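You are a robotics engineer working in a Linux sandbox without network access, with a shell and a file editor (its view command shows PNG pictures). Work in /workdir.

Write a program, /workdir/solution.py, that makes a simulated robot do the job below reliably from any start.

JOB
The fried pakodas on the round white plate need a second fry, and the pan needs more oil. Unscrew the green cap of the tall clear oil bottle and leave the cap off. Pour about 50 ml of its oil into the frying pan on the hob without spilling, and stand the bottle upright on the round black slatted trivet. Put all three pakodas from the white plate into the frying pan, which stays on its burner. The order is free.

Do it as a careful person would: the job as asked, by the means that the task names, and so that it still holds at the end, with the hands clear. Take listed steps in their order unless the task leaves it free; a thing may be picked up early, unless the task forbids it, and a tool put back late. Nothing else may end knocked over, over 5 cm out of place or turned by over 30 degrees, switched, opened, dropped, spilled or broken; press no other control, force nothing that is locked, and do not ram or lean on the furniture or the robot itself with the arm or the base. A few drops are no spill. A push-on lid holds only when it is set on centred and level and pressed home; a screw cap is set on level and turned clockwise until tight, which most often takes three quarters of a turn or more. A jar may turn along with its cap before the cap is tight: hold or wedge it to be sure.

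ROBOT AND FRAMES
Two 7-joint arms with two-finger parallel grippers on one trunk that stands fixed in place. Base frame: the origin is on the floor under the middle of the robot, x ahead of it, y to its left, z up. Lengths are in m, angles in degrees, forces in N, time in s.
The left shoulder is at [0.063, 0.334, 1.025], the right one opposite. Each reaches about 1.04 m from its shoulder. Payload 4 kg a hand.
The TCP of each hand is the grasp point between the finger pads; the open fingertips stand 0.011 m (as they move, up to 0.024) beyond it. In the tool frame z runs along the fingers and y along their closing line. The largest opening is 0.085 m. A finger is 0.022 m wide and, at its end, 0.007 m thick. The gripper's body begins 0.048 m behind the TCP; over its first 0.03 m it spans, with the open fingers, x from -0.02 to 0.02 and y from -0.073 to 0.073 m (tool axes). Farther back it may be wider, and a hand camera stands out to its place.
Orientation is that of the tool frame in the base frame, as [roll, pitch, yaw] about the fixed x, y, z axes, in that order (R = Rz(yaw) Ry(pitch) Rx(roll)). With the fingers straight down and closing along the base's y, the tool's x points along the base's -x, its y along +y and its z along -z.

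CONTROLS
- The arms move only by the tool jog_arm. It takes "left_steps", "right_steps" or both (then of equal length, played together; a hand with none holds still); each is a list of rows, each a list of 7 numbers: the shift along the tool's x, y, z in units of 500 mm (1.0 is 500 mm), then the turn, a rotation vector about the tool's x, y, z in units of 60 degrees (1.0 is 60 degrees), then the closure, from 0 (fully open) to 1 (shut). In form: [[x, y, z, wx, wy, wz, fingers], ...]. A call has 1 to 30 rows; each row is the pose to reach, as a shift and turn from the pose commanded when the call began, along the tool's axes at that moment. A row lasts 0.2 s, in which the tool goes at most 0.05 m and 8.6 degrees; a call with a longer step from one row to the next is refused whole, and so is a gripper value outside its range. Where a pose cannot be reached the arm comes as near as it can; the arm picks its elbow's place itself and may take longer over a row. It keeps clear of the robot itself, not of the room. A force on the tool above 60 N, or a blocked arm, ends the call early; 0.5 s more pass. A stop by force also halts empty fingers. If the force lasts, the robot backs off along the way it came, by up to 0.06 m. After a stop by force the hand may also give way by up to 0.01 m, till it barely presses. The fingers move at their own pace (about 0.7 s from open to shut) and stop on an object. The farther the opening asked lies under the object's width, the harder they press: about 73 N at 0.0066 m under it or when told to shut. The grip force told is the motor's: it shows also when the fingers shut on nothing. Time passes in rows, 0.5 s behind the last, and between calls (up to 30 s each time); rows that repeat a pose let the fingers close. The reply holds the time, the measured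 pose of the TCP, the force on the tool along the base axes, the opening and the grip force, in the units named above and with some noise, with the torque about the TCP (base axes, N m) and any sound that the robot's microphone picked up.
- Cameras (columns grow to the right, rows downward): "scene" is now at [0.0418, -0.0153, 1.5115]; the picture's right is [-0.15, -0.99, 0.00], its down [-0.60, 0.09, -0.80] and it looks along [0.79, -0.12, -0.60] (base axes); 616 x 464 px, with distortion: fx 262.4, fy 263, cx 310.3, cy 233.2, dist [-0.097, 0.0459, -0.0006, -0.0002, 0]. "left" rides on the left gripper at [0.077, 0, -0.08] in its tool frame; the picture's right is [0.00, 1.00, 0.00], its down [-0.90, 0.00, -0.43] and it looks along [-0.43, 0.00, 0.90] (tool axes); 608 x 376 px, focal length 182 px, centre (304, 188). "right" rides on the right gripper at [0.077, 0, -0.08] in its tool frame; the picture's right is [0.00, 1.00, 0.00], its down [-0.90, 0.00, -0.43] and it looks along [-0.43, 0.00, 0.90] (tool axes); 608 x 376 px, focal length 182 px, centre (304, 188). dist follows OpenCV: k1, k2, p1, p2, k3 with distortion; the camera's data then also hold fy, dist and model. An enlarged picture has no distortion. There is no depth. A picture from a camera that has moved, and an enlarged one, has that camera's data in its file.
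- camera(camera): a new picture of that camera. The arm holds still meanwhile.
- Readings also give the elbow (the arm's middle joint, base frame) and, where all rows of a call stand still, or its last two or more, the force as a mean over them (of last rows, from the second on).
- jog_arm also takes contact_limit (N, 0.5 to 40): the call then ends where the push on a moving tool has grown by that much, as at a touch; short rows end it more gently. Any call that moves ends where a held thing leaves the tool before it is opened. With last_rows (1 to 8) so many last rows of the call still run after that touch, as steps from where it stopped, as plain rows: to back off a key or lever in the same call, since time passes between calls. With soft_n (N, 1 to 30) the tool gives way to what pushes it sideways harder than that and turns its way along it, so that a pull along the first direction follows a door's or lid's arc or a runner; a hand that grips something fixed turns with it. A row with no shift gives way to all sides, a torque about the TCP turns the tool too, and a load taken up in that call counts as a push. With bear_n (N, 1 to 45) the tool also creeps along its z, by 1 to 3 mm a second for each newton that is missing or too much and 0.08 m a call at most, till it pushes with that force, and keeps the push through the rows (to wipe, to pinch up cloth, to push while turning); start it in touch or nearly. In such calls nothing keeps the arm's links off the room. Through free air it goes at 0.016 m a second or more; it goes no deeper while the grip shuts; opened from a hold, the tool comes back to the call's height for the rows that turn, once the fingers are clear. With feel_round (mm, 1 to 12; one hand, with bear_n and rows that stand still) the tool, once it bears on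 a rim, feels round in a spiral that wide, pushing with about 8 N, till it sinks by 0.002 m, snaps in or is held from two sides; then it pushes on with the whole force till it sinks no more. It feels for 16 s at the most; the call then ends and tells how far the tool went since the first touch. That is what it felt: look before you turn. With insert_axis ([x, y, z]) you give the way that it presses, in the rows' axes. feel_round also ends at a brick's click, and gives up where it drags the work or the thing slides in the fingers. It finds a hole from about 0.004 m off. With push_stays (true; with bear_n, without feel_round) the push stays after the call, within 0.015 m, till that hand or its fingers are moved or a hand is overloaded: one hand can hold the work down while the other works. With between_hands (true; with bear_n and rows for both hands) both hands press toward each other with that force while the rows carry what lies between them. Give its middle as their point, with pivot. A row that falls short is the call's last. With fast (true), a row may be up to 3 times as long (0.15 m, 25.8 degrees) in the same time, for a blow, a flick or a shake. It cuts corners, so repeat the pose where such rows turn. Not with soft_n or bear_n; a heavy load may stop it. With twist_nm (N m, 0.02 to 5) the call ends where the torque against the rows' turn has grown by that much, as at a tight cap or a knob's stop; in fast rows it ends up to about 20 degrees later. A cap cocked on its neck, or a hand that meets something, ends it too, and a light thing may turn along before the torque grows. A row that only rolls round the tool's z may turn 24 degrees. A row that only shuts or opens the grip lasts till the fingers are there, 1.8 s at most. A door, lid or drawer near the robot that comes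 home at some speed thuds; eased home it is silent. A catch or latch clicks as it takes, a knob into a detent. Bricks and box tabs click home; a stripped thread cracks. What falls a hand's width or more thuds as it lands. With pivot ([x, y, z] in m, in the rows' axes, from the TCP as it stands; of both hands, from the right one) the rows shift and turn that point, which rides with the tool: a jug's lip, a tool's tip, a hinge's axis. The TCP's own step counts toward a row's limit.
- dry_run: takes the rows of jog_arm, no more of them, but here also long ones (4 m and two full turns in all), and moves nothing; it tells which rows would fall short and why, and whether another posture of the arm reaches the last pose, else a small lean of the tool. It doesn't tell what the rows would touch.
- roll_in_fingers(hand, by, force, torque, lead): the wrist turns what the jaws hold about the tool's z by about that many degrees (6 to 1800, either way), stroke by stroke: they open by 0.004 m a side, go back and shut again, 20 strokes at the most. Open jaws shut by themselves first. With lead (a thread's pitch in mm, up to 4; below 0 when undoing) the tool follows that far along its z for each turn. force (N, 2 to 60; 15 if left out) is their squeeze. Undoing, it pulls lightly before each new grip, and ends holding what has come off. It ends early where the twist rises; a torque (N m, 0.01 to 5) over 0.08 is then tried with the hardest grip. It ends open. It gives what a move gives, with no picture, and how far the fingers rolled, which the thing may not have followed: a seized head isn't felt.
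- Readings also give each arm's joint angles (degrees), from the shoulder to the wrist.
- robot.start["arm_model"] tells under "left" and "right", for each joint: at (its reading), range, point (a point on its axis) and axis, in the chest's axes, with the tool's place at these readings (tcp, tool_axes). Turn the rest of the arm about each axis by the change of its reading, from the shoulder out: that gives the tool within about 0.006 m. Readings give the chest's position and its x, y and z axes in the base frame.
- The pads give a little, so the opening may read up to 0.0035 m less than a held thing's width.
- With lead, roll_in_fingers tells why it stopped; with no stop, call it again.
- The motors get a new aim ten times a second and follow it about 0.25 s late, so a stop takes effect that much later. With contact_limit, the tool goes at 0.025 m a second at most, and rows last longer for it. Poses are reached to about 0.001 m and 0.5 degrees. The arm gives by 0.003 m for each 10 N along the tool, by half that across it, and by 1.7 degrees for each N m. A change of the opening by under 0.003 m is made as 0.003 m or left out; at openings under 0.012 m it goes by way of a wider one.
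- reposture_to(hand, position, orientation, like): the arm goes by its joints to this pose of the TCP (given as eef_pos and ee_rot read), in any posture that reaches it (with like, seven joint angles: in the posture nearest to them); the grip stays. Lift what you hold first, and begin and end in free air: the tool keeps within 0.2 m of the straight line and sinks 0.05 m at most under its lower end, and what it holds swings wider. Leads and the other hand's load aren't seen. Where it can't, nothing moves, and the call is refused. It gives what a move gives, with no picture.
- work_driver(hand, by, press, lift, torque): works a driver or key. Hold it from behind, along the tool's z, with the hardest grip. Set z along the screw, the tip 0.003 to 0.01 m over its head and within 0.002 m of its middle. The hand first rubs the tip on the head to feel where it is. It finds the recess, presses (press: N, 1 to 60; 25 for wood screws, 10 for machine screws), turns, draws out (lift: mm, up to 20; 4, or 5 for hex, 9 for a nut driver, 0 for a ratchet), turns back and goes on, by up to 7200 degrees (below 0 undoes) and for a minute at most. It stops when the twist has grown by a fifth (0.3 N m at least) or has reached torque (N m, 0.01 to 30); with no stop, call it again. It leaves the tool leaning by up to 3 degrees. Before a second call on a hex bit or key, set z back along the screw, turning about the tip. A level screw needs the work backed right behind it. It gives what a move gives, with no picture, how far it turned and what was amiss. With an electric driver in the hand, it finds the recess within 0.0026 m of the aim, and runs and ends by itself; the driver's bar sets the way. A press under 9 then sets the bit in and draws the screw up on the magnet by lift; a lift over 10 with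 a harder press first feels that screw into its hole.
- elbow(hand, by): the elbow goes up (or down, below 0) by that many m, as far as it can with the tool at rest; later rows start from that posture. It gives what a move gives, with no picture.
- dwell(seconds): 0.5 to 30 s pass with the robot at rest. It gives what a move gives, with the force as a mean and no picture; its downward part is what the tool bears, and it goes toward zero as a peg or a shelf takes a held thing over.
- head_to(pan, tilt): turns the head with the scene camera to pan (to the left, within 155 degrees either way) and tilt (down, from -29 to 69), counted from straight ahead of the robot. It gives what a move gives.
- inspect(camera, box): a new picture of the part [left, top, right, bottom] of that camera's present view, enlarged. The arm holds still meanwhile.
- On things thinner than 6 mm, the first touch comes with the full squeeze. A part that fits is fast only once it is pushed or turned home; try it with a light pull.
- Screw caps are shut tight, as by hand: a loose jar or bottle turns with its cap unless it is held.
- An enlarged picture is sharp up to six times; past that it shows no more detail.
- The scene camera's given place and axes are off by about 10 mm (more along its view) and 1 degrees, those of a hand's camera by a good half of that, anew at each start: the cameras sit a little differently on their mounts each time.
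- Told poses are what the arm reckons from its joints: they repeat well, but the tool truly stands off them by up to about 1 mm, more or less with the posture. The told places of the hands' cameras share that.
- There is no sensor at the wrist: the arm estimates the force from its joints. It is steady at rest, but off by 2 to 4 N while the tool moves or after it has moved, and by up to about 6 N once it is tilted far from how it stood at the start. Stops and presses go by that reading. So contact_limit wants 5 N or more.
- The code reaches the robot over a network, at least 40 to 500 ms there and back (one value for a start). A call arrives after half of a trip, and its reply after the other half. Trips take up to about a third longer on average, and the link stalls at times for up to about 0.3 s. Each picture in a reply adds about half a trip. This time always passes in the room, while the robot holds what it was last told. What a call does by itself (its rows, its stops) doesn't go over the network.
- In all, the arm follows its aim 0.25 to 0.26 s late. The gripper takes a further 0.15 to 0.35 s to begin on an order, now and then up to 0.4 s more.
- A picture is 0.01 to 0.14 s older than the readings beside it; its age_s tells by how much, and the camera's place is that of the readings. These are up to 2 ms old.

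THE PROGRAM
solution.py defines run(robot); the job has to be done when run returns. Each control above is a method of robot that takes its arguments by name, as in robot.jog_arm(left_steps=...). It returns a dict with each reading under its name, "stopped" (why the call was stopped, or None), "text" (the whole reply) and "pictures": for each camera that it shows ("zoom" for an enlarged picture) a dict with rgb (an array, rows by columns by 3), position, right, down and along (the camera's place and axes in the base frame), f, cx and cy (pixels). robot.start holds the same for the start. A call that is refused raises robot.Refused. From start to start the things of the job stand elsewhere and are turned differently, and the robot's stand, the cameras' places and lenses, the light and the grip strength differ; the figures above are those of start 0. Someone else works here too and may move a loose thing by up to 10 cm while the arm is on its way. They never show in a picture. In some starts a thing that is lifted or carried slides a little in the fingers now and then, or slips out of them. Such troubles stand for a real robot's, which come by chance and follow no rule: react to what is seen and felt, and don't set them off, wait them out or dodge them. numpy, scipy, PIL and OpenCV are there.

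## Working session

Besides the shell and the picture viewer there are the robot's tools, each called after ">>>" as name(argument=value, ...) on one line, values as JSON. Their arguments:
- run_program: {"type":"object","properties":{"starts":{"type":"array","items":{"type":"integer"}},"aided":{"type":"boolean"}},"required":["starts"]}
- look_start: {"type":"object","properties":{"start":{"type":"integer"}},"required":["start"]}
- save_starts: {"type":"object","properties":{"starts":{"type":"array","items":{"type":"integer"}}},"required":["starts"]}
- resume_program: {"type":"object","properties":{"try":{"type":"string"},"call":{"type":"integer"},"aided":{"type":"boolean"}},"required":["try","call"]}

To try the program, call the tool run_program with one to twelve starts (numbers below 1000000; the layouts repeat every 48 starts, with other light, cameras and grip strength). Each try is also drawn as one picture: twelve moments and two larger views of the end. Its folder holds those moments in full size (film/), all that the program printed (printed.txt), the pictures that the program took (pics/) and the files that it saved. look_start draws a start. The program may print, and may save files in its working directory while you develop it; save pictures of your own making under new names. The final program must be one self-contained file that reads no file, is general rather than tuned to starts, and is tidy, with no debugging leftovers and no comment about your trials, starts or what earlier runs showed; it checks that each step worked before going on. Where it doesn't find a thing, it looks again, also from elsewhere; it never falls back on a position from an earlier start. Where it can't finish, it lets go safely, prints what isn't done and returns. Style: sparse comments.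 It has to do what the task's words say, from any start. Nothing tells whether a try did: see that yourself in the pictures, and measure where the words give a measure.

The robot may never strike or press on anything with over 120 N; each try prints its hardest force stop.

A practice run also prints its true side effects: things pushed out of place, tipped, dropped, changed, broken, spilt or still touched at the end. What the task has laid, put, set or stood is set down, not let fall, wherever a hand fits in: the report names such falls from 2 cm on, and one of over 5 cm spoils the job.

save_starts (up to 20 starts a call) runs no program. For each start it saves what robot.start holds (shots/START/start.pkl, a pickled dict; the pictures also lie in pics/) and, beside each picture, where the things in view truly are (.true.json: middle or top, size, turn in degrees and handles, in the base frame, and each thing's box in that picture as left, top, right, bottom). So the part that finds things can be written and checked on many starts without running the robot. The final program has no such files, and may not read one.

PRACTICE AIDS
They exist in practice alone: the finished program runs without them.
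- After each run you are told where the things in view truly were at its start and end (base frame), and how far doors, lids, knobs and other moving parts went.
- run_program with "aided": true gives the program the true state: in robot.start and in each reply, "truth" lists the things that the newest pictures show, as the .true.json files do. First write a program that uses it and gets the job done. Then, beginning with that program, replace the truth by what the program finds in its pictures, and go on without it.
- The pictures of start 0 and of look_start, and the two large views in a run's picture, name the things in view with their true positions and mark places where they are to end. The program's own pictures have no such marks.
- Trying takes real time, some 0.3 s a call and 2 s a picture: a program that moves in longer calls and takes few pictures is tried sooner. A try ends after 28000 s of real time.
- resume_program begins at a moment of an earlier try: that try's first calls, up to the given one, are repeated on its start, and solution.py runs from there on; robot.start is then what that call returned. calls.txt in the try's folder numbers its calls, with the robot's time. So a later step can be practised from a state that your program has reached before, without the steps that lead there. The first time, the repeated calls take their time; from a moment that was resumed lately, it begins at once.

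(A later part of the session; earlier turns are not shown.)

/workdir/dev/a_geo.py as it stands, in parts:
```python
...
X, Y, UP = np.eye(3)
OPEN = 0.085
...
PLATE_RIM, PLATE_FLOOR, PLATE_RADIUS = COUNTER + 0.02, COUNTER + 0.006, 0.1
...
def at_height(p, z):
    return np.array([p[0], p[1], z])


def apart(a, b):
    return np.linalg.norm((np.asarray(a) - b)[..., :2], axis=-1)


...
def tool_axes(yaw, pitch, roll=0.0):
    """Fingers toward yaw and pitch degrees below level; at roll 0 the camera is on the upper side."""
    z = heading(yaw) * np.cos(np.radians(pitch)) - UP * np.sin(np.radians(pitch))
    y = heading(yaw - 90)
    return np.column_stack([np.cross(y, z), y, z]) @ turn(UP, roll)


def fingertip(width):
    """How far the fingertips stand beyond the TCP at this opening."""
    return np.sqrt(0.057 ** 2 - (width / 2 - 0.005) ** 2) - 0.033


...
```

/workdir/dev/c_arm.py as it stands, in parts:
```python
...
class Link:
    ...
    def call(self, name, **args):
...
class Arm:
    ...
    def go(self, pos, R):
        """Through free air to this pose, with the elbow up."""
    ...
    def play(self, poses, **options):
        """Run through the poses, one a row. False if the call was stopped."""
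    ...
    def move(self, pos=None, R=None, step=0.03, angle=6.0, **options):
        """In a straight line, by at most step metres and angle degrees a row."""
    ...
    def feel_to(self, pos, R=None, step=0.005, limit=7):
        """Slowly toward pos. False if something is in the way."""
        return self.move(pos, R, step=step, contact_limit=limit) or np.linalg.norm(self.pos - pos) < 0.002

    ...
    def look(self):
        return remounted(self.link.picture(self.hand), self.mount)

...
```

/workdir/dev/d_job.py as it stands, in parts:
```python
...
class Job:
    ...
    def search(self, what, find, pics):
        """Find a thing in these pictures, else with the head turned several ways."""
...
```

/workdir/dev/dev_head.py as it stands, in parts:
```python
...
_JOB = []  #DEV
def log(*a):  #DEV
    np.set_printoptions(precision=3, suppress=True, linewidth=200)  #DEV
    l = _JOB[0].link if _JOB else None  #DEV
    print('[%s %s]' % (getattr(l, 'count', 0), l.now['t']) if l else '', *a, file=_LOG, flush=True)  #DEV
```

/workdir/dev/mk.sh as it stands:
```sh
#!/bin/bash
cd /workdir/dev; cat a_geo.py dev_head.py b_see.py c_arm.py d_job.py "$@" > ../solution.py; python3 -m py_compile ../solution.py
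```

```bash
cd /workdir/runs; python3 - <<'E'
import re,glob
for s in (15,21,63,103,33,36,3,69,1,5):
    print('==',s,end='')
    for l in open(f'032_start{s}/log.txt'):
        if ' NEW' in l: print('\n  ',l.split('NEW')[1].strip()[10:16],end=': ')
        m=re.search(r'SEARCH (\[.*\]) \| (.*)',l)
        if m:
            seq=eval(m[1]); c=eval(m[2])
            w,free,down,up,dz=seq[-1]
            print(f"[{len(seq)}]{w}:{free}>{down[0]}/{down[1]:.1f}"+(f">{up[0]}/{up[1]:.1f}" if abs(up[0]-down[0])>0.1 or abs(up[1]-down[1])>1 else '')+(f">>{c[0]}/{c[1]:.1f}" if c and(abs(up[0]-c[0])>0.1 or abs(up[1]-c[1])>1) else '')+(' NONE' if not c else ' DROP' if c[2]<6 else ''),end='  ')
    print()
E
```

```text
== 15
   0.031,: [1]28.5:28.4>28.8/2.5  [1]29.2:29.6>29.6/0.3  [3]29.2:28.8>29.2/0.8  [2]29.3:29.2>29.2/1.1  [3]29.0:28.8>29.2/0.6  
   0.032,: [6]25.0:25.6>25.6/0.1 NONE  
   0.033,: [4]27.7:27.6>28.0/0.7  [2]27.9:28.0>28.0/1.0  [2]28.0:28.0>28.0/0.9  [2]28.3:28.0>28.0/0.0>>28.4/1.1  [6]26.1:26.0>26.8/1.6>26.0/0.0 NONE  
== 21
   0.031,: [1]28.5:28.6>29.2/1.2  [2]28.9:28.9>29.2/0.8  [2]29.4:29.2>29.2/0.6>29.6/0.4  [3]29.6:29.2>29.2/0.3>29.6/0.5  [2]29.7:29.2>29.2/0.3>29.6/0.2  [3]29.1:29.2>29.2/1.2  
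   0.032,: [1]28.5:27.9>28.6/0.6>>27.9/0.0 DROP  [4]27.8:27.5>27.9/0.3  [3]27.7:27.5>27.9/1.0  [3]27.8:27.9>27.2/4.6>>27.2/4.2  
   0.033,: [4]27.7:27.5>27.9/0.7  [2]28.1:27.5>27.9/0.7  [3]28.3:27.9>27.9/0.9  
== 63
   0.033,: [4]27.7:28.0>28.0/1.0  [2]28.3:28.0>28.0/0.9  [3]28.1:28.0>28.0/0.4>28.4/0.6  [6]26.0:26.4>25.6/3.9  
   0.031,: [1]28.5:28.8>29.2/0.8  [2]29.3:29.2>29.2/0.0  [3]29.0:29.2>29.2/0.8  [3]29.0:29.2>29.2/0.4>>29.6/0.1  
   0.032,: [2]27.8:27.2>27.6/0.7>27.6/1.8  [3]27.5:27.6>28.0/1.3>>27.6/0.9  [2]28.0:28.4>27.2/3.5  [2]28.2:28.4>27.2/3.3  
== 103
   0.033,: [3]28.4:28.1>28.1/0.5  [4]27.8:28.1>28.1/1.0  [2]28.0:28.1>28.1/0.6  [2]28.1:28.1>28.1/0.6  [2]28.3:28.1>28.1/0.1>28.3/0.6  
   0.032,: [1]28.5:28.1>28.1/0.0>28.3/0.8>>28.1/0.1 DROP  [6]25.8:25.5>25.5/0.1 NONE  [4]24.5:24.4>24.8/1.3>24.4/0.0 NONE  
   0.031,: [1]28.5:28.3>29.2/1.5  [2]29.0:28.8>29.2/1.7  [2]29.1:28.8>29.2/1.0  [3]29.2:29.2>29.2/0.3  [3]29.4:29.2>29.7/0.2  [3]29.5:29.2>29.2/0.0>>29.7/0.3  
== 33
   0.033,: [4]27.7:28.1>28.1/1.1  [2]28.1:28.1>28.1/1.0  [2]28.3:28.1>28.1/0.1  [3]28.3:28.1>28.1/0.3>28.4/0.3>>28.1/0.0 DROP  [6]26.3:26.7>26.7/0.2 NONE  
   0.033,: [4]27.7:27.5>28.1/0.5  [2]27.7:28.1>28.1/0.8  [3]27.4:27.3>27.5/2.1  
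   0.032,: [2]27.8:27.5>28.1/0.2  [2]27.9:27.5>28.1/0.9  [3]27.9:27.5>28.1/0.8  [3]27.8:27.5>28.1/0.8  
== 36
   0.033,: [6]26.3:26.4>26.4/0.0 NONE  [2]25.9:26.0>24.9/2.8  [4]24.6:24.3>24.3/0.4 NONE  
   0.032,: [2]27.8:27.6>27.9/1.3>>27.9/0.1  [3]27.7:27.6>27.9/0.8  [2]27.8:27.6>27.6/0.4>27.9/0.5  [3]27.8:27.6>27.9/0.3  
   0.031,: [1]28.5:28.9>29.3/1.2  [2]29.1:28.9>29.3/1.3  [2]29.1:29.3>29.3/0.3  [2]29.5:29.3>29.3/0.2  [2]29.5:29.3>29.3/0.3>>29.6/0.2  
== 3
   0.033,: [4]27.7:27.6>28.1/1.1  [3]27.0:27.2>27.6/1.1  [1]27.8:27.6>28.1/0.9  [2]27.9:27.6>27.6/1.1>28.1/1.3  [2]28.0:27.6>28.1/0.6  
   0.031,: [1]28.5:28.8>29.1/1.6  [2]29.2:29.1>29.1/0.3  [3]28.9:29.6>29.6/0.2  [2]29.7:29.1>29.6/0.1  [3]29.4:29.6>29.6/0.6  
   0.032,: [2]27.8:27.6>28.1/0.2  [2]28.0:28.1>28.1/0.0  [3]27.7:28.1>28.1/0.7  [3]27.8:28.4>27.6/1.3  
== 69
   0.032,: [2]27.8:27.6>28.0/0.8>27.6/1.4  [3]27.6:27.6>28.0/1.1>27.6/1.2  [2]27.7:27.6>28.0/0.9  [2]28.0:28.0>28.0/0.1  [2]28.2:28.0>28.0/0.1>>28.0/0.0 DROP  [3]27.5:27.6>28.0/0.9  
   0.031,: [1]28.5:28.8>29.2/0.9  [2]28.6:28.8>29.2/1.1  [1]29.3:29.2>29.2/1.0  [2]29.4:29.6>29.6/0.2  [2]29.5:29.6>29.6/0.1  [3]29.1:29.2>29.2/1.1>>29.6/0.5  
   0.033,: [6]26.3:26.0>26.0/0.1 NONE  [4]25.1:24.8>25.2/0.5  [2]25.7:26.0>24.8/2.5>24.4/2.9  
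== 1
   0.033,: [4]27.7:28.3>27.3/4.8  [3]27.6:27.3>28.1/0.9  [6]25.5:25.2>26.0/1.2>25.2/0.0 NONE  
   0.032,: [2]27.8:27.3>28.1/1.3  [3]27.8:27.6>27.6/0.8>28.1/1.1  [2]28.1:27.6>28.1/0.9  [4]27.6:27.6>27.6/0.1>28.1/0.8  [1]28.3:28.9>28.1/1.1  [3]28.5:28.9>27.6/2.7  
   0.031,: [1]28.5:28.1>28.9/1.7  [1]29.5:29.6>29.6/0.3  [2]30.0:29.6>29.6/0.2  [5]28.5:29.1>28.1/8.7  [2]28.7:28.9>29.1/0.1>29.1/1.2  
== 5
   0.033,: [4]27.7:27.6>28.1/1.4  [3]27.3:27.6>37.2/0.1>27.6/1.8  [2]27.7:27.6>27.6/0.5  [2]27.9:27.6>28.1/0.1  [3]27.9:27.6>28.1/0.0>28.1/1.1 DROP  
   0.032,: [1]28.5:28.8>27.6/3.4>>27.6/3.9  [3]28.3:28.1>28.1/0.3  [3]28.5:28.1>28.1/0.1>28.3/0.6  [3]28.1:28.1>28.1/0.6>28.3/0.3  [2]28.4:28.3>28.3/0.4 DROP  
   0.031,: [1]28.5:28.3>28.8/2.5  [1]30.0:29.5>29.5/0.3  [3]29.5:29.5>29.5/0.4  [3]28.9:28.8>29.3/1.5  [2]29.1:28.8>29.3/0.2  
```

```bash
cd /workdir/runs; for f in $(grep -l "ROLE roll" 022_*/log.txt); do echo $f; grep -h "ROLL\|kept\|NEW" $f | cut -c1-330 | head -9; done
```

```text
022_start18/log.txt
[22 42.4] NEW 29.7
[24 48.6] ROLL 6.0 -0.1 5.1 0.0199 0.1 [-0.8  0.5  1.6] t: 47.5 left_eef_pos: [0.5497, 0.1817, 0.9004] left_ee_rot: [180.0, -0.1, -75.0] left_wrist_force: [0.0, 0.4, -0.3] left_mean force: [0.03, 0.42, -0.35] left_moment: [-0.14, 0.11, 0.06] left_grip_widt [19.9, 0.0]
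[27 57.8] ROLL 3.0 -2 6.0 0.0192 0.1 [-1.5 -0.2  1.6] t: 56.7 left_eef_pos: [0.549, 0.181, 0.9004] left_ee_rot: [-180.0, -0.1, -75.0] left_wrist_force: [0.6, -0.9, 0.6] left_mean force: [0.61, -0.88, 0.6] left_moment: [0.02, 0.1, 0.1] left_grip_width: 0. [19.2, 0.1]
[30 66.1] ROLL 3.0 -0.1 5.2 0.0192 0.2 [0.  0.3 1.5] None [19.2, 0.0]
[33 74.4] ROLL 6.0 -2 5.2 0.0192 0.0 [-0.1 -0.5  1.4] None [19.2, 0.1]
[36 82.6] ROLL 3.0 -0.1 5.2 0.0192 0.1 [-0.6 -0.5  1.4] None [19.2, 0.0]
[39 91.3] ROLL 3.0 -2 5.1 0.0192 0.1 [-0.6 -0.2  1.8] None [19.2, 0.0]
[42 99.4] ROLL 6.0 -0.1 5.2 0.0192 0.1 [-0.8  0.   1.4] None [19.2, 0.1]
[45 107.7] ROLL 6.0 -2 5.2 0.0192 0.1 [ 0.1 -0.2  1.5] None [19.2, 0.0]
022_start24/log.txt
[22 43.2] NEW 30.4
[24 49.5] ROLL 3.0 -0.1 5.3 0.0192 0.1 [0.1 1.1 0.5] t: 48.5 left_eef_pos: [0.6008, 0.2313, 0.9015] left_ee_rot: [-179.9, 0.2, -73.0] left_wrist_force: [0.4, -1.6, 1.8] left_mean force: [0.38, -1.59, 1.92] left_moment: [0.31, 0.04, 0.19] left_grip_width [19.2, 0.1]
[27 58.1] ROLL 3.0 -2 5.5 0.0192 0.1 [-0.2 -0.6 -0.7] t: 57.0 left_eef_pos: [0.6005, 0.2296, 0.9003] left_ee_rot: [180.0, 0.2, -72.8] left_wrist_force: [0.6, 0.4, 1.5] left_mean force: [0.58, 0.38, 1.56] left_moment: [0.01, -0.01, 0.12] left_grip_width:  [19.2, 0.1]
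[30 66.5] ROLL 6.0 -0.1 5.2 0.0192 0.0 [-0.1  0.5  0.3] None [19.2, 0.0]
[33 74.8] ROLL 3.0 -2 5.2 0.0192 0.0 [ 0.3 -0.4 -0.3] None [19.2, 0.2]
[36 83.2] ROLL 6.0 -0.1 5.2 0.0192 0.1 [-0.3 -0.1  0.6] None [19.2, 0.0]
[39 91.4] ROLL 6.0 -2 5.2 0.0192 0.1 [ 0.4  0.3 -0.7] None [19.2, 0.0]
[42 100.1] ROLL 3.0 -0.1 5.2 0.0192 0.1 [ 0.1  0.  -0.1] None [19.2, 0.1]
[45 108.3] ROLL 3.0 -2 5.1 0.0192 0.1 [ 0.3 -0.4  0.7] None [19.2, 0.0]
022_start33/log.txt
[22 46.4] NEW 30.7
[24 52.9] ROLL 6.0 -0.1 5.3 0.0189 0.0 [ 0.  -0.1 -0.1] t: 51.7 left_eef_pos: [0.4987, 0.2806, 0.9004] left_ee_rot: [179.9, 0.0, -65.0] left_wrist_force: [-0.1, 1.1, 0.3] left_mean force: [-0.15, 1.09, 0.34] left_moment: [-0.11, -0.06, 0.04] left_grip_widt [18.9, 0.1]
[27 61.6] ROLL 3.0 -2 5.3 0.0189 0.0 [-0.1  0.1 -0.2] t: 60.4 left_eef_pos: [0.4986, 0.2808, 0.9003] left_ee_rot: [179.8, -0.1, -64.8] left_wrist_force: [0.0, 1.4, 0.5] left_mean force: [0.05, 1.42, 0.51] left_moment: [-0.14, -0.06, 0.06] left_grip_width [18.9, 0.1]
[30 70.8] ROLL 3.0 -0.1 5.3 0.0189 0.0 [-0.2  0.3 -0.4] None [18.9, 0.2]
[33 79.7] ROLL 3.0 -2 5.3 0.0189 0.0 [ 0.1 -0.4  0.1] None [18.9, 0.1]
[36 88.6] ROLL 6.0 -0.1 5.3 0.0189 0.1 [ 0.  -0.3  0.2] None [18.9, 0.0]
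[39 97.7] ROLL 6.0 -2 5.6 0.0189 0.0 [0.3 0.9 0.1] None [18.9, 0.1]
[42 106.6] ROLL 6.0 -0.1 5.3 0.0189 0.1 [-0.3 -0.7  0.6] None [18.9, 0.0]
[45 115.5] ROLL 3.0 -2 5.3 0.0189 0.1 [ 0.3  0.3 -0.4] None [18.9, 0.0]
```

```bash
cd /workdir/dev; grep -h "held thing" ../runs/030_start15/log.txt | head -2; cat > e22.py <<'E'


def run(robot):
    import traceback
    job = Job(robot); _JOB.append(job)
    rng = np.random.default_rng(list(__import__('os').urandom(4)))
    arm = job.left
    floor = PLATE_FLOOR
    def near(lump):
        return min(job.link.truth['pakoda'], key=lambda t: apart(t['centre'], lump))
    def row(w):
        arm.asked = w
        job.link.call('jog_arm', left_steps=[[0.0] * 6 + [float(1 - w / OPEN)]])
    st = lambda: [round(arm.width * 1000, 1), arm.squeeze]
    lumps = [np.array(t['centre']) for t in job.link.truth['pakoda']]
    lumps = [lumps[i] for i in rng.permutation(3)]
    try:
        for k, (lump, until) in enumerate(zip(lumps, (105, 200, 295))):
            R = tool_axes(-90, 90)
            if k == 0:
                arm.go(lump + 0.1 * UP, R)
            arm.asked = 0.036
            arm.move(at_height(arm.pos, lump[2] + 0.05))
            arm.move(lump + 0.05 * UP, R)
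            log('NEW', k, near(lump)['size'])
            W = 0.0293 if near(lump)['size'][1] < 0.0315 else 0.0281
            misses = 0
            while job.link.now['t'] < until and misses < 2:
                arm.look(); t = near(lump); lump = np.array(t['centre'])
                R = tool_axes(t['yaw'] + rng.uniform(-4, 10), 90)
                lump = lump + rng.uniform(-0.0007, 0.0007) * R[:, 1]
                w = W - rng.uniform(0.0017, 0.0027)
                tip = fingertip(w)
                arm.move(at_height(lump, floor + 0.029 + tip), R, step=0.012, angle=8)
                row(w); free = st()
                arm.asked = w + 0.0014
                t0 = job.link.now['t']
                ok = arm.feel_to(at_height(lump, floor + 0.003 + tip), R, step=0.004, limit=15); down = st(); home = arm.pos
                t1 = job.link.now['t']
                ok2 = arm.move(arm.pos + 0.008 * UP, R, step=0.008); up = st()
                misses = misses + 1 if arm.squeeze < 1 else 0
                arm.play([(home + 0.001 * UP, R)])
                back = st()
                row(0.036)
                log('WEDGE', [round(w * 1000, 1), free[0], down, up, back, round(t1 - t0, 1), ok, ok2])
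        arm.move(arm.pos + 0.05 * UP)
    except Exception:
        log(traceback.format_exc())
E
./mk.sh e22.py
```

```text
[35 88.9]    ! jog_arm stopped in row 4 (left hand): the held thing left the tool; the commanded pose is now the measured one {}
[107 245.7]    ! jog_arm stopped in row 4 (left hand): the held thing left the tool; the commanded pose is now the measured one {}
```

>>> run_program(starts=[15,21,63,103,33,36,69,1], aided=true)

```text
start 15: the program ran to its end; ended at 297 s after 211 calls; force stops 0; side effects: none; picture: runs/033_start15/film.png
truly, at the start (base frame, m): sunflower oil bottle middle [0.435, -0.448, 1.006], turned -157.0 degrees; frying pan middle [0.754, -0.126, 0.948], turned -114.0 degrees; trivet top [0.438, -0.259, 0.888], turned -110.0 degrees; pakoda middle [0.435, 0.27, 0.889], turned -90.0 degrees; pakoda middle [0.435, 0.19, 0.888], turned -90.0 degrees; pakoda middle [0.5, 0.23, 0.889], turned -90.0 degrees; lid middle [0.435, -0.448, 1.137], turned -156.0 degrees; trivet middle [0.438, -0.259, 0.879], turned -110.0 degrees; side plate middle [0.46, 0.23, 0.88], turned -90.0 degrees
truly, at the end (base frame, m): sunflower oil bottle middle [0.435, -0.448, 1.006], turned -157.0 degrees; frying pan middle [0.754, -0.126, 0.948], turned -114.0 degrees; trivet top [0.438, -0.259, 0.888], turned -110.0 degrees; pakoda middle [0.458, 0.267, 0.889], turned -90.0 degrees; pakoda middle [0.451, 0.202, 0.888], turned -83.0 degrees; pakoda middle [0.506, 0.234, 0.889], turned -122.0 degrees; side plate middle [0.46, 0.23, 0.88], turned -90.0 degrees; lid middle [0.435, -0.448, 1.137], turned -156.0 degrees; batter bowl middle [0.73, 0.405, 0.911], turned -90.0 degrees; trivet middle [0.438,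 -0.259, 0.879], turned -110.0 degrees; tablespoon middle [0.71, 0.55, 0.88], turned -8.0 degrees; top drawer middle [0.552, 0.63, 0.752], slid to 0.0 (shut 0.0, open 0.475); large burner crown middle [0.776, -0.037, 0.895], turned -90.0 degrees
truly, parts that move: top drawer slides from 0 (shut) to 475 (open) mm: 0 at the start, 0 to 0 on the way, 0 at the end; left hob cupboard door turns from 0 (shut) to 108 (open) degrees: 0 at the start, 0 to 0 on the way, 0 at the end

start 21: the program ran to its end; ended at 302 s after 253 calls; force stops 0; side effects: none; picture: runs/033_start21/film.png
truly, at the start (base frame, m): sunflower oil bottle middle [0.346, -0.367, 1.006], turned 167.0 degrees; frying pan middle [0.754, -0.176, 0.948], turned -114.0 degrees; trivet top [0.452, -0.158, 0.888], turned -174.0 degrees; pakoda middle [0.435, 0.22, 0.889], turned -90.0 degrees; pakoda middle [0.435, 0.14, 0.888], turned -90.0 degrees; pakoda middle [0.5, 0.18, 0.889], turned -90.0 degrees; lid middle [0.346, -0.367, 1.137], turned 167.0 degrees; trivet middle [0.452, -0.158, 0.879], turned -174.0 degrees; side plate middle [0.46, 0.18, 0.88], turned -90.0 degrees
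truly, at the end (base frame, m): sunflower oil bottle middle [0.346, -0.367, 1.006], turned 167.0 degrees; frying pan middle [0.754, -0.176, 0.948], turned -114.0 degrees; trivet top [0.452, -0.158, 0.888], turned -174.0 degrees; pakoda middle [0.457, 0.215, 0.889], turned -101.0 degrees; pakoda middle [0.432, 0.141, 0.888], turned -92.0 degrees; pakoda middle [0.499, 0.192, 0.889], turned 174.0 degrees; side plate middle [0.46, 0.18, 0.88], turned -90.0 degrees; lid middle [0.346, -0.367, 1.137], turned 167.0 degrees; batter bowl middle [0.73, 0.355, 0.911], turned -90.0 degrees; trivet middle [0.452, -0.158, 0.879], turned -174.0 degrees; large burner crown middle [0.776, -0.087, 0.895], turned -90.0 degrees; tablespoon middle [0.71, 0.5, 0.88], turned -8.0 degrees; top drawer middle [0.552, 0.58, 0.752], slid to 0.0 (shut 0.0, open 0.475)
truly, parts that move: left hob cupboard door turns from 0 (shut) to 108 (open) degrees: 0 at the start, 0 to 0 on the way, 0 at the end; top drawer slides from 0 (shut) to 475 (open) mm: 0 at the start, 0 to 0 on the way, 0 at the end

start 63: the program ran to its end; ended at 304 s after 253 calls; force stops 0; side effects: pakoda broken; picture: runs/033_start63/film.png
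truly, at the start (base frame, m): sunflower oil bottle middle [0.435, -0.448, 1.006], turned -157.0 degrees; frying pan middle [0.754, -0.126, 0.948], turned -114.0 degrees; trivet top [0.438, -0.259, 0.888], turned -110.0 degrees; pakoda middle [0.435, 0.27, 0.889], turned -90.0 degrees; pakoda middle [0.435, 0.19, 0.888], turned -90.0 degrees; pakoda middle [0.5, 0.23, 0.889], turned -90.0 degrees; lid middle [0.435, -0.448, 1.137], turned -156.0 degrees; trivet middle [0.438, -0.259, 0.879], turned -110.0 degrees; side plate middle [0.46, 0.23, 0.88], turned -90.0 degrees
truly, at the end (base frame, m): sunflower oil bottle middle [0.435, -0.448, 1.006], turned -157.0 degrees; frying pan middle [0.754, -0.126, 0.948], turned -114.0 degrees; trivet top [0.438, -0.259, 0.888], turned -110.0 degrees; pakoda middle [0.454, 0.259, 0.889], turned -99.0 degrees; pakoda middle [0.432, 0.191, 0.888], turned -83.0 degrees; pakoda middle [0.495, 0.237, 0.889], turned -147.0 degrees; side plate middle [0.46, 0.23, 0.88], turned -90.0 degrees; lid middle [0.435, -0.448, 1.137], turned -156.0 degrees; batter bowl middle [0.73, 0.405, 0.911], turned -90.0 degrees; trivet middle [0.438, -0.259, 0.879], turned -110.0 degrees; large burner crown middle [0.776, -0.037, 0.895], turned -90.0 degrees; tablespoon middle [0.71, 0.55, 0.88], turned -8.0 degrees; top drawer middle [0.552, 0.63, 0.752], slid to 0.0 (shut 0.0, open 0.475)
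truly, parts that move: top drawer slides from 0 (shut) to 475 (open) mm: 0 at the start, 0 to 0 on the way, 0 at the end; left hob cupboard door turns from 0 (shut) to 108 (open) degrees: 0 at the start, 0 to 0 on the way, 0 at the end

start 103: the program ran to its end; ended at 222 s after 190 calls; force stops 0; side effects: pakoda broken; picture: runs/033_start103/film.png
truly, at the start (base frame, m): sunflower oil bottle middle [0.509, -0.381, 1.006], turned 179.0 degrees; frying pan middle [0.754, -0.126, 0.948], turned -114.0 degrees; trivet top [0.483, -0.07, 0.888], turned 155.0 degrees; pakoda middle [0.435, 0.27, 0.889], turned -90.0 degrees; pakoda middle [0.435, 0.19, 0.888], turned -90.0 degrees; pakoda middle [0.5, 0.23, 0.889], turned -90.0 degrees; lid middle [0.509, -0.381, 1.137], turned 179.0 degrees; side plate middle [0.46, 0.23, 0.88], turned -90.0 degrees; trivet middle [0.483, -0.07, 0.879], turned 155.0 degrees
truly, at the end (base frame, m): sunflower oil bottle middle [0.509, -0.381, 1.006], turned 179.0 degrees; frying pan middle [0.754, -0.126, 0.948], turned -114.0 degrees; trivet top [0.483, -0.07, 0.888], turned 155.0 degrees; pakoda middle [0.467, 0.28, 0.889], turned -70.0 degrees; pakoda middle [0.432, 0.195, 0.888], turned -97.0 degrees; pakoda middle [0.501, 0.23, 0.889], turned -100.0 degrees; side plate middle [0.461, 0.232, 0.88], turned -92.0 degrees; lid middle [0.509, -0.381, 1.137], turned 179.0 degrees; batter bowl middle [0.73, 0.405, 0.911], turned -90.0 degrees; trivet middle [0.483, -0.07, 0.879], turned 155.0 degrees; large burner crown middle [0.776, -0.037, 0.895], turned -90.0 degrees; tablespoon middle [0.71, 0.55, 0.88], turned -8.0 degrees; top drawer middle [0.552, 0.63, 0.752], slid to 0.0 (shut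 0.0, open 0.475)
truly, parts that move: left hob cupboard door turns from 0 (shut) to 108 (open) degrees: 0 at the start, 0 to 0 on the way, 0 at the end; top drawer slides from 0 (shut) to 475 (open) mm: 0 at the start, 0 to 0 on the way, 0 at the end

start 33: the program ran to its end; ended at 298 s after 239 calls; force stops 0; side effects: none; picture: runs/033_start33/film.png
truly, at the start (base frame, m): sunflower oil bottle middle [0.355, -0.407, 1.006], turned 57.0 degrees; frying pan middle [0.754, -0.076, 0.948], turned -114.0 degrees; trivet top [0.476, -0.221, 0.888], turned 21.0 degrees; pakoda middle [0.435, 0.32, 0.889], turned -90.0 degrees; pakoda middle [0.435, 0.24, 0.888], turned -90.0 degrees; pakoda middle [0.5, 0.28, 0.889], turned -90.0 degrees; lid middle [0.355, -0.407, 1.137], turned 57.0 degrees; trivet middle [0.476, -0.221, 0.879], turned 21.0 degrees; side plate middle [0.46, 0.28, 0.88], turned -90.0 degrees
truly, at the end (base frame, m): sunflower oil bottle middle [0.355, -0.407, 1.006], turned 57.0 degrees; frying pan middle [0.754, -0.076, 0.948], turned -114.0 degrees; trivet top [0.476, -0.221, 0.888], turned 21.0 degrees; pakoda middle [0.465, 0.323, 0.889], turned -84.0 degrees; pakoda middle [0.463, 0.237, 0.888], turned -98.0 degrees; pakoda middle [0.49, 0.286, 0.889], turned -175.0 degrees; side plate middle [0.46, 0.28, 0.88], turned -90.0 degrees; lid middle [0.355, -0.407, 1.137], turned 57.0 degrees; batter bowl middle [0.73, 0.455, 0.911], turned -90.0 degrees; tablespoon middle [0.71, 0.6, 0.88], turned -8.0 degrees; trivet middle [0.476, -0.221, 0.879], turned 21.0 degrees; top drawer middle [0.552, 0.68, 0.752], slid to 0.0 (shut 0.0, open 0.475); large burner crown middle [0.776, 0.013, 0.895], turned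 -90.0 degrees
truly, parts that move: left hob cupboard door turns from 0 (shut) to 108 (open) degrees: 0 at the start, 0 to 0 on the way, 0 at the end; top drawer slides from 0 (shut) to 475 (open) mm: 0 at the start, 0 to 0 on the way, 0 at the end

start 36: the program ran to its end; ended at 239 s after 176 calls; force stops 0; side effects: pakoda broken; picture: runs/033_start36/film.png
truly, at the start (base frame, m): sunflower oil bottle middle [0.564, -0.453, 1.006], turned -72.0 degrees; frying pan middle [0.854, -0.176, 0.948], turned -114.0 degrees; trivet top [0.581, -0.123, 0.888], turned -113.0 degrees; pakoda middle [0.535, 0.22, 0.889], turned -90.0 degrees; pakoda middle [0.535, 0.14, 0.888], turned -90.0 degrees; pakoda middle [0.6, 0.18, 0.889], turned -90.0 degrees; lid middle [0.564, -0.453, 1.137], turned -72.0 degrees; side plate middle [0.56, 0.18, 0.88], turned -90.0 degrees
truly, at the end (base frame, m): sunflower oil bottle middle [0.564, -0.453, 1.006], turned -72.0 degrees; frying pan middle [0.854, -0.176, 0.948], turned -114.0 degrees; trivet top [0.581, -0.123, 0.888], turned -113.0 degrees; pakoda middle [0.573, 0.222, 0.889], turned -50.0 degrees; pakoda middle [0.558, 0.157, 0.888], turned -89.0 degrees; pakoda middle [0.6, 0.183, 0.889], turned -107.0 degrees; side plate middle [0.56, 0.18, 0.88], turned -90.0 degrees; trivet middle [0.581, -0.123, 0.879], turned -113.0 degrees; batter bowl middle [0.83, 0.355, 0.911], turned -90.0 degrees; lid middle [0.564, -0.453, 1.137], turned -72.0 degrees; large burner crown middle [0.876, -0.087, 0.895], turned -90.0 degrees
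truly, parts that move: top drawer slides from 0 (shut) to 475 (open) mm: 0 at the start, 0 to 0 on the way, 0 at the end; left hob cupboard door turns from 0 (shut) to 108 (open) degrees: 0 at the start, 0 to 0 on the way, 0 at the end

start 69: the program ran to its end; ended at 299 s after 267 calls; force stops 0; side effects: none; picture: runs/033_start69/film.png
truly, at the start (base frame, m): sunflower oil bottle middle [0.346, -0.367, 1.006], turned 167.0 degrees; frying pan middle [0.754, -0.176, 0.948], turned -114.0 degrees; trivet top [0.452, -0.158, 0.888], turned -174.0 degrees; pakoda middle [0.435, 0.22, 0.889], turned -90.0 degrees; pakoda middle [0.435, 0.14, 0.888], turned -90.0 degrees; pakoda middle [0.5, 0.18, 0.889], turned -90.0 degrees; lid middle [0.346, -0.367, 1.137], turned 167.0 degrees; side plate middle [0.46, 0.18, 0.88], turned -90.0 degrees; trivet middle [0.452, -0.158, 0.879], turned -174.0 degrees
truly, at the end (base frame, m): sunflower oil bottle middle [0.346, -0.367, 1.006], turned 167.0 degrees; frying pan middle [0.754, -0.176, 0.948], turned -114.0 degrees; trivet top [0.452, -0.158, 0.888], turned -174.0 degrees; pakoda middle [0.472, 0.189, 0.889], turned -123.0 degrees; pakoda middle [0.454, 0.157, 0.888], turned -89.0 degrees; pakoda middle [0.516, 0.181, 0.889], turned -135.0 degrees; side plate middle [0.46, 0.18, 0.88], turned -90.0 degrees; lid middle [0.346, -0.367, 1.137], turned 167.0 degrees; batter bowl middle [0.73, 0.355, 0.911], turned -90.0 degrees; trivet middle [0.452, -0.158, 0.879], turned -174.0 degrees; large burner crown middle [0.776, -0.087, 0.895], turned -90.0 degrees; tablespoon middle [0.71, 0.5, 0.88], turned -8.0 degrees; top drawer middle [0.552, 0.58, 0.752], slid to 0.0 (shut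 0.0, open 0.475)
truly, parts that move: top drawer slides from 0 (shut) to 475 (open) mm: 0 at the start, 0 to 0 on the way, 0 at the end; left hob cupboard door turns from 0 (shut) to 108 (open) degrees: 0 at the start, 0 to 0 on the way, 0 at the end

start 1: the program ran to its end; ended at 299 s after 274 calls; force stops 0; side effects: none; picture: runs/033_start1/film.png
truly, at the start (base frame, m): sunflower oil bottle middle [0.449, -0.299, 1.006], turned 147.0 degrees; frying pan middle [0.804, -0.126, 0.948], turned -114.0 degrees; trivet top [0.471, -0.018, 0.888], turned -108.0 degrees; pakoda middle [0.485, 0.27, 0.889], turned -90.0 degrees; pakoda middle [0.485, 0.19, 0.888], turned -90.0 degrees; pakoda middle [0.55, 0.23, 0.889], turned -90.0 degrees; lid middle [0.449, -0.299, 1.137], turned 147.0 degrees; side plate middle [0.51, 0.23, 0.88], turned -90.0 degrees; trivet middle [0.471, -0.018, 0.879], turned -108.0 degrees
truly, at the end (base frame, m): sunflower oil bottle middle [0.449, -0.299, 1.006], turned 147.0 degrees; frying pan middle [0.804, -0.126, 0.948], turned -114.0 degrees; trivet top [0.471, -0.018, 0.888], turned -108.0 degrees; pakoda middle [0.511, 0.282, 0.889], turned -75.0 degrees; pakoda middle [0.492, 0.202, 0.888], turned -76.0 degrees; pakoda middle [0.549, 0.234, 0.889], turned -158.0 degrees; side plate middle [0.511, 0.232, 0.88], turned -92.0 degrees; lid middle [0.449, -0.299, 1.137], turned 147.0 degrees; batter bowl middle [0.78, 0.405, 0.911], turned -90.0 degrees; trivet middle [0.471, -0.018, 0.879], turned -108.0 degrees; tablespoon middle [0.76, 0.55, 0.88], turned -8.0 degrees; top drawer middle [0.602, 0.63, 0.752], slid to 0.0 (shut 0.0, open 0.475)
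truly, parts that move: left hob cupboard door turns from 0 (shut) to 108 (open) degrees: 0 at the start, 0 to 0 on the way, 0 at the end; top drawer slides from 0 (shut) to 475 (open) mm: 0 at the start, 0 to 0 on the way, 0 at the end
```

```bash
cd /workdir; ls; ls dev; ls runs | tail -30; wc -l dev/*.py; cat dev/e22.py
```

```text
__pycache__
crop.py
dev
mont.py
pics
runs
shots
solution.py
start0
tab.py
a_geo.py
b_see.py
c_arm.py
cyc.py
cyc2.py
cyc3.py
d_job.py
data.py
dev_head.py
e10.py
e11.py
e12.py
e13.py
e14.py
e15.py
e16.py
e17.py
e18.py
e19.py
e20.py
e21.py
e22.py
e9.py
ev.py
griplog.sh
lib.py
mk.sh
mock.py
mock_extra.py
old
p0.py
p1.py
p2.py
p3.py
p4.py
p5.py
p6.py
p7.py
p8.py
t5.py
t6.py
t7.py
t8.py
t9.py
030_start33
030_start36
030_start5
030_start6
030_start63
030_start69
031_start103
031_start15
031_start21
031_start3
031_start63
031_start69
032_start1
032_start103
032_start15
032_start21
032_start3
032_start33
032_start36
032_start5
032_start63
032_start69
033_start1
033_start103
033_start15
033_start21
033_start33
033_start36
033_start63
033_start69
   154 dev/a_geo.py
   336 dev/b_see.py
   152 dev/c_arm.py
    15 dev/cyc.py
    14 dev/cyc2.py
    14 dev/cyc3.py
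   664 dev/d_job.py
    19 dev/data.py
     6 dev/dev_head.py
    19 dev/e10.py
    44 dev/e11.py
    48 dev/e12.py
   107 dev/e13.py
    55 dev/e14.py
    60 dev/e15.py
    48 dev/e16.py
    50 dev/e17.py
    44 dev/e18.py
    56 dev/e19.py
    62 dev/e20.py
    55 dev/e21.py
    48 dev/e22.py
    24 dev/e9.py
    16 dev/ev.py
     7 dev/lib.py
   145 dev/mock.py
    24 dev/mock_extra.py
    29 dev/p0.py
    36 dev/p1.py
    15 dev/p2.py
    20 dev/p3.py
    50 dev/p4.py
    20 dev/p5.py
    31 dev/p6.py
     8 dev/p7.py
    30 dev/p8.py
    17 dev/t5.py
     6 dev/t6.py
     9 dev/t7.py
    35 dev/t8.py
     6 dev/t9.py
  2598 total


def run(robot):
    import traceback
    job = Job(robot); _JOB.append(job)
    rng = np.random.default_rng(list(__import__('os').urandom(4)))
    arm = job.left
    floor = PLATE_FLOOR
    def near(lump):
        return min(job.link.truth['pakoda'], key=lambda t: apart(t['centre'], lump))
    def row(w):
        arm.asked = w
        job.link.call('jog_arm', left_steps=[[0.0] * 6 + [float(1 - w / OPEN)]])
    st = lambda: [round(arm.width * 1000, 1), arm.squeeze]
    lumps = [np.array(t['centre']) for t in job.link.truth['pakoda']]
    lumps = [lumps[i] for i in rng.permutation(3)]
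    try:
        for k, (lump, until) in enumerate(zip(lumps, (105, 200, 295))):
            R = tool_axes(-90, 90)
            if k == 0:
                arm.go(lump + 0.1 * UP, R)
            arm.asked = 0.036
            arm.move(at_height(arm.pos, lump[2] + 0.05))
            arm.move(lump + 0.05 * UP, R)
            log('NEW', k, near(lump)['size'])
            W = 0.0293 if near(lump)['size'][1] < 0.0315 else 0.0281
            misses = 0
            while job.link.now['t'] < until and misses < 2:
                arm.look(); t = near(lump); lump = np.array(t['centre'])
                R = tool_axes(t['yaw'] + rng.uniform(-4, 10), 90)
                lump = lump + rng.uniform(-0.0007, 0.0007) * R[:, 1]
                w = W - rng.uniform(0.0017, 0.0027)
                tip = fingertip(w)
                arm.move(at_height(lump, floor + 0.029 + tip), R, step=0.012, angle=8)
                row(w); free = st()
                arm.asked = w + 0.0014
                t0 = job.link.now['t']
                ok = arm.feel_to(at_height(lump, floor + 0.003 + tip), R, step=0.004, limit=15); down = st(); home = arm.pos
                t1 = job.link.now['t']
                ok2 = arm.move(arm.pos + 0.008 * UP, R, step=0.008); up = st()
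                misses = misses + 1 if arm.squeeze < 1 else 0
                arm.play([(home + 0.001 * UP, R)])
                back = st()
                row(0.036)
                log('WEDGE', [round(w * 1000, 1), free[0], down, up, back, round(t1 - t0, 1), ok, ok2])
        arm.move(arm.pos + 0.05 * UP)
    except Exception:
        log(traceback.format_exc())
```

```bash
cd /workdir/dev; cat c_arm.py; cat mk.sh; cat dev_head.py
```

```text
# ---------------------------------------------------------------- the robot

class Link:
    def __init__(self, robot):
        self.robot = robot
        self.now = robot.start
        self.truth = {}  #DEV
        self.note_truth(robot.start)  #DEV

    def note_truth(self, reply):  #DEV
        for name in {t['name'] for t in reply.get('truth') or []}:  #DEV
            self.truth[name] = [t for t in reply['truth'] if t['name'] == name and 'centre' in t] or self.truth.get(name)  #DEV

    def call(self, name, **args):
        reply = getattr(self.robot, name)(**args)
        if 'left_eef_pos' in reply:
            self.now = reply
        self.count = getattr(self, 'count', 0) + 1  #DEV
        self.note_truth(reply)  #DEV
        odd = {k: v for k, v in reply.items() if not k.startswith(('left_', 'right_', 'chest', 'head', 'left joints', 'right joints', 'stopped', 'taken', 'enlarged')) and k not in ('t', 'text', 'pictures', 'truth') and 'times' not in k}  #DEV
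        if odd or reply.get('stopped'): log('   !', name, str(reply.get('stopped'))[:150], odd)  #DEV
        return reply

    def picture(self, camera):
        return self.call('camera', camera=camera)['pictures'][camera]


class Arm:
    def __init__(self, link, hand):
        start = link.robot.start
        self.link, self.hand = link, hand
        self.chain = Chain(start['arm_model'][hand], np.array(start['chest position']), start['chest axes'])
        self.asked = OPEN
        self.mount = np.zeros(6)

    def reading(self, name):
        return self.link.now[f'{self.hand}_{name}']

    @property
    def pos(self):
        return np.array(self.reading('eef_pos'))

    @property
    def axes(self):
        return Rot.from_euler('xyz', self.reading('ee_rot'), degrees=True).as_matrix()

    @property
    def width(self):
        return self.reading('grip_width')

    @property
    def squeeze(self):
        return self.reading('gripper_force')

    def yaw_to(self, p):
        return bearing(p - self.chain.shoulder)

    def reaches(self, pos, R):
        return self.chain.posture(pos, R) is not None

    def go(self, pos, R):
        """Through free air to this pose, with the elbow up."""
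        like = self.chain.posture(pos, R)
        if like is None:
            raise Unfinished(f'the {self.hand} hand cannot reach {np.round(pos, 2)}')
        yaw = bearing(R[:, 0]) if abs(R[2, 0]) < 0.9999 else bearing(R[:, 1]) - 90
        rest = turn(UP, -yaw) @ R
        angles = np.degrees([np.arctan2(-rest[1, 2], rest[1, 1]), np.arctan2(-rest[2, 0], rest[0, 0])]).tolist() + [float(yaw)]
        try:
            self.link.call('reposture_to', hand=self.hand, position=pos.tolist(), orientation=angles, like=like.tolist())
        except self.link.robot.Refused as why:
            log('   ! refused', why, pos, like)  #DEV
            self.move(pos, R)
        if np.linalg.norm(self.pos - pos) > 0.02:
            raise Unfinished(f'the {self.hand} hand did not get to {np.round(pos, 2)}')

    def play(self, poses, **options):
        """Run through the poses, one a row. False if the call was stopped."""
        for i in range(0, len(poses), 30):
            p0, R0 = self.pos, self.axes
            rows = [(R0.T @ (p - p0) / 0.5).tolist() + (Rot.from_matrix(R0.T @ R).as_rotvec(degrees=True) / 60).tolist()
                    + [float(1 - self.asked / OPEN)] for p, R in poses[i:i + 30]]
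            if self.link.call('jog_arm', **{self.hand + '_steps': rows}, **options)['stopped']:
                return False
        return True

    def move(self, pos=None, R=None, step=0.03, angle=6.0, **options):
        """In a straight line, by at most step metres and angle degrees a row."""
        p0, R0 = self.pos, self.axes
        shift = np.zeros(3) if pos is None else pos - p0
        swing = np.zeros(3) if R is None else Rot.from_matrix(R0.T @ R).as_rotvec()
        n = int(np.ceil(max(np.linalg.norm(shift) / step, np.degrees(np.linalg.norm(swing)) / angle, 1)))
        shares = np.arange(1, n + 1) / n
        if n > 2 and 'contact_limit' not in options:
            shares = np.cumsum([0.35, 0.65] + [1] * (n - 2) + [0.65, 0.35]) / n
        return self.play([(p0 + s * shift, R0 @ Rot.from_rotvec(s * swing).as_matrix()) for s in shares], **options)

    def settle(self, pos, R):
        for _ in range(2):
            if np.linalg.norm(self.pos - pos) > 0.0008 or Rot.from_matrix(self.axes.T @ R).magnitude() > 0.008:
                self.move(pos, R, step=0.01, angle=3)

    def feel_to(self, pos, R=None, step=0.005, limit=7):
        """Slowly toward pos. False if something is in the way."""
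        return self.move(pos, R, step=step, contact_limit=limit) or np.linalg.norm(self.pos - pos) < 0.002

    def set_down(self, z):
        """Lower what is held till it stands, which is expected with the TCP at z. False if it meets nothing."""
        for _ in range(3):
            before = self.pos[2]
            if self.move(at_height(self.pos, z - 0.012), step=0.002, contact_limit=7):
                return False
            if self.pos[2] < z + 0.002 or before - self.pos[2] < 0.002:
                break
        return True

    def grip(self, width):
        self.asked = min(width, OPEN)
        self.link.call('jog_arm', **{self.hand + '_steps': [[0.0] * 6 + [float(1 - self.asked / OPEN)]] * 4})

    def unwind(self):
        """Roll the wrist back to the middle of its range."""
        sense = np.sign(self.chain.axis[6] @ self.chain.axes[:, 2])
        self.move(self.pos, self.axes @ turn(UP, -sense * np.clip(self.reading('joint angles')[6], -170, 170)), angle=8.4)

    def look(self):
        return remounted(self.link.picture(self.hand), self.mount)

    def zoom(self, pic, point, half):
        """A new, enlarged picture of what lies within half metres of this point in pic."""
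        h, w = pic['rgb'].shape[:2]
        dy = float(np.clip(half * pic['f'] / max((point - pic['position']) @ pic['along'], 0.05), h / 12, h / 2))
        dx = dy * w / h
        u, v = np.clip(project(pic, point), [dx, dy], [w - dx, h - dy])
        reply = self.link.call('inspect', camera=self.hand, box=[int(u - dx), int(v - dy), int(u + dx), int(v + dy)])
        return remounted(reply['pictures']['zoom'], self.mount)

    def calibrate(self, place, toward):
        """Look down from this place with the hand turned several ways; returns the pictures."""
        yaw = self.yaw_to(place)
        side = np.sign(self.chain.at[6]) * -np.sign(self.chain.axis[6, 2])
        poses = [(place, tool_axes(yaw, 90, side * roll)) for roll in (135, 70, 0, -70)]
        poses.append((place + 0.13 * heading(toward), tool_axes(toward, 58)))
        pics = []
        for pos, R in poses:
            self.go(pos, R)
            pics.append(self.link.picture(self.hand))
        self.mount = mount_error(pics)
        log(self.hand, 'mount', self.mount * 1000)  #DEV
        return [remounted(p, self.mount) for p in pics]


#!/bin/bash
cd /workdir/dev; cat a_geo.py dev_head.py b_see.py c_arm.py d_job.py "$@" > ../solution.py; python3 -m py_compile ../solution.py
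_LOG = open('log.txt', 'w')  #DEV
_JOB = []  #DEV
def log(*a):  #DEV
    np.set_printoptions(precision=3, suppress=True, linewidth=200)  #DEV
    l = _JOB[0].link if _JOB else None  #DEV
    print('[%s %s]' % (getattr(l, 'count', 0), l.now['t']) if l else '', *a, file=_LOG, flush=True)  #DEV
```

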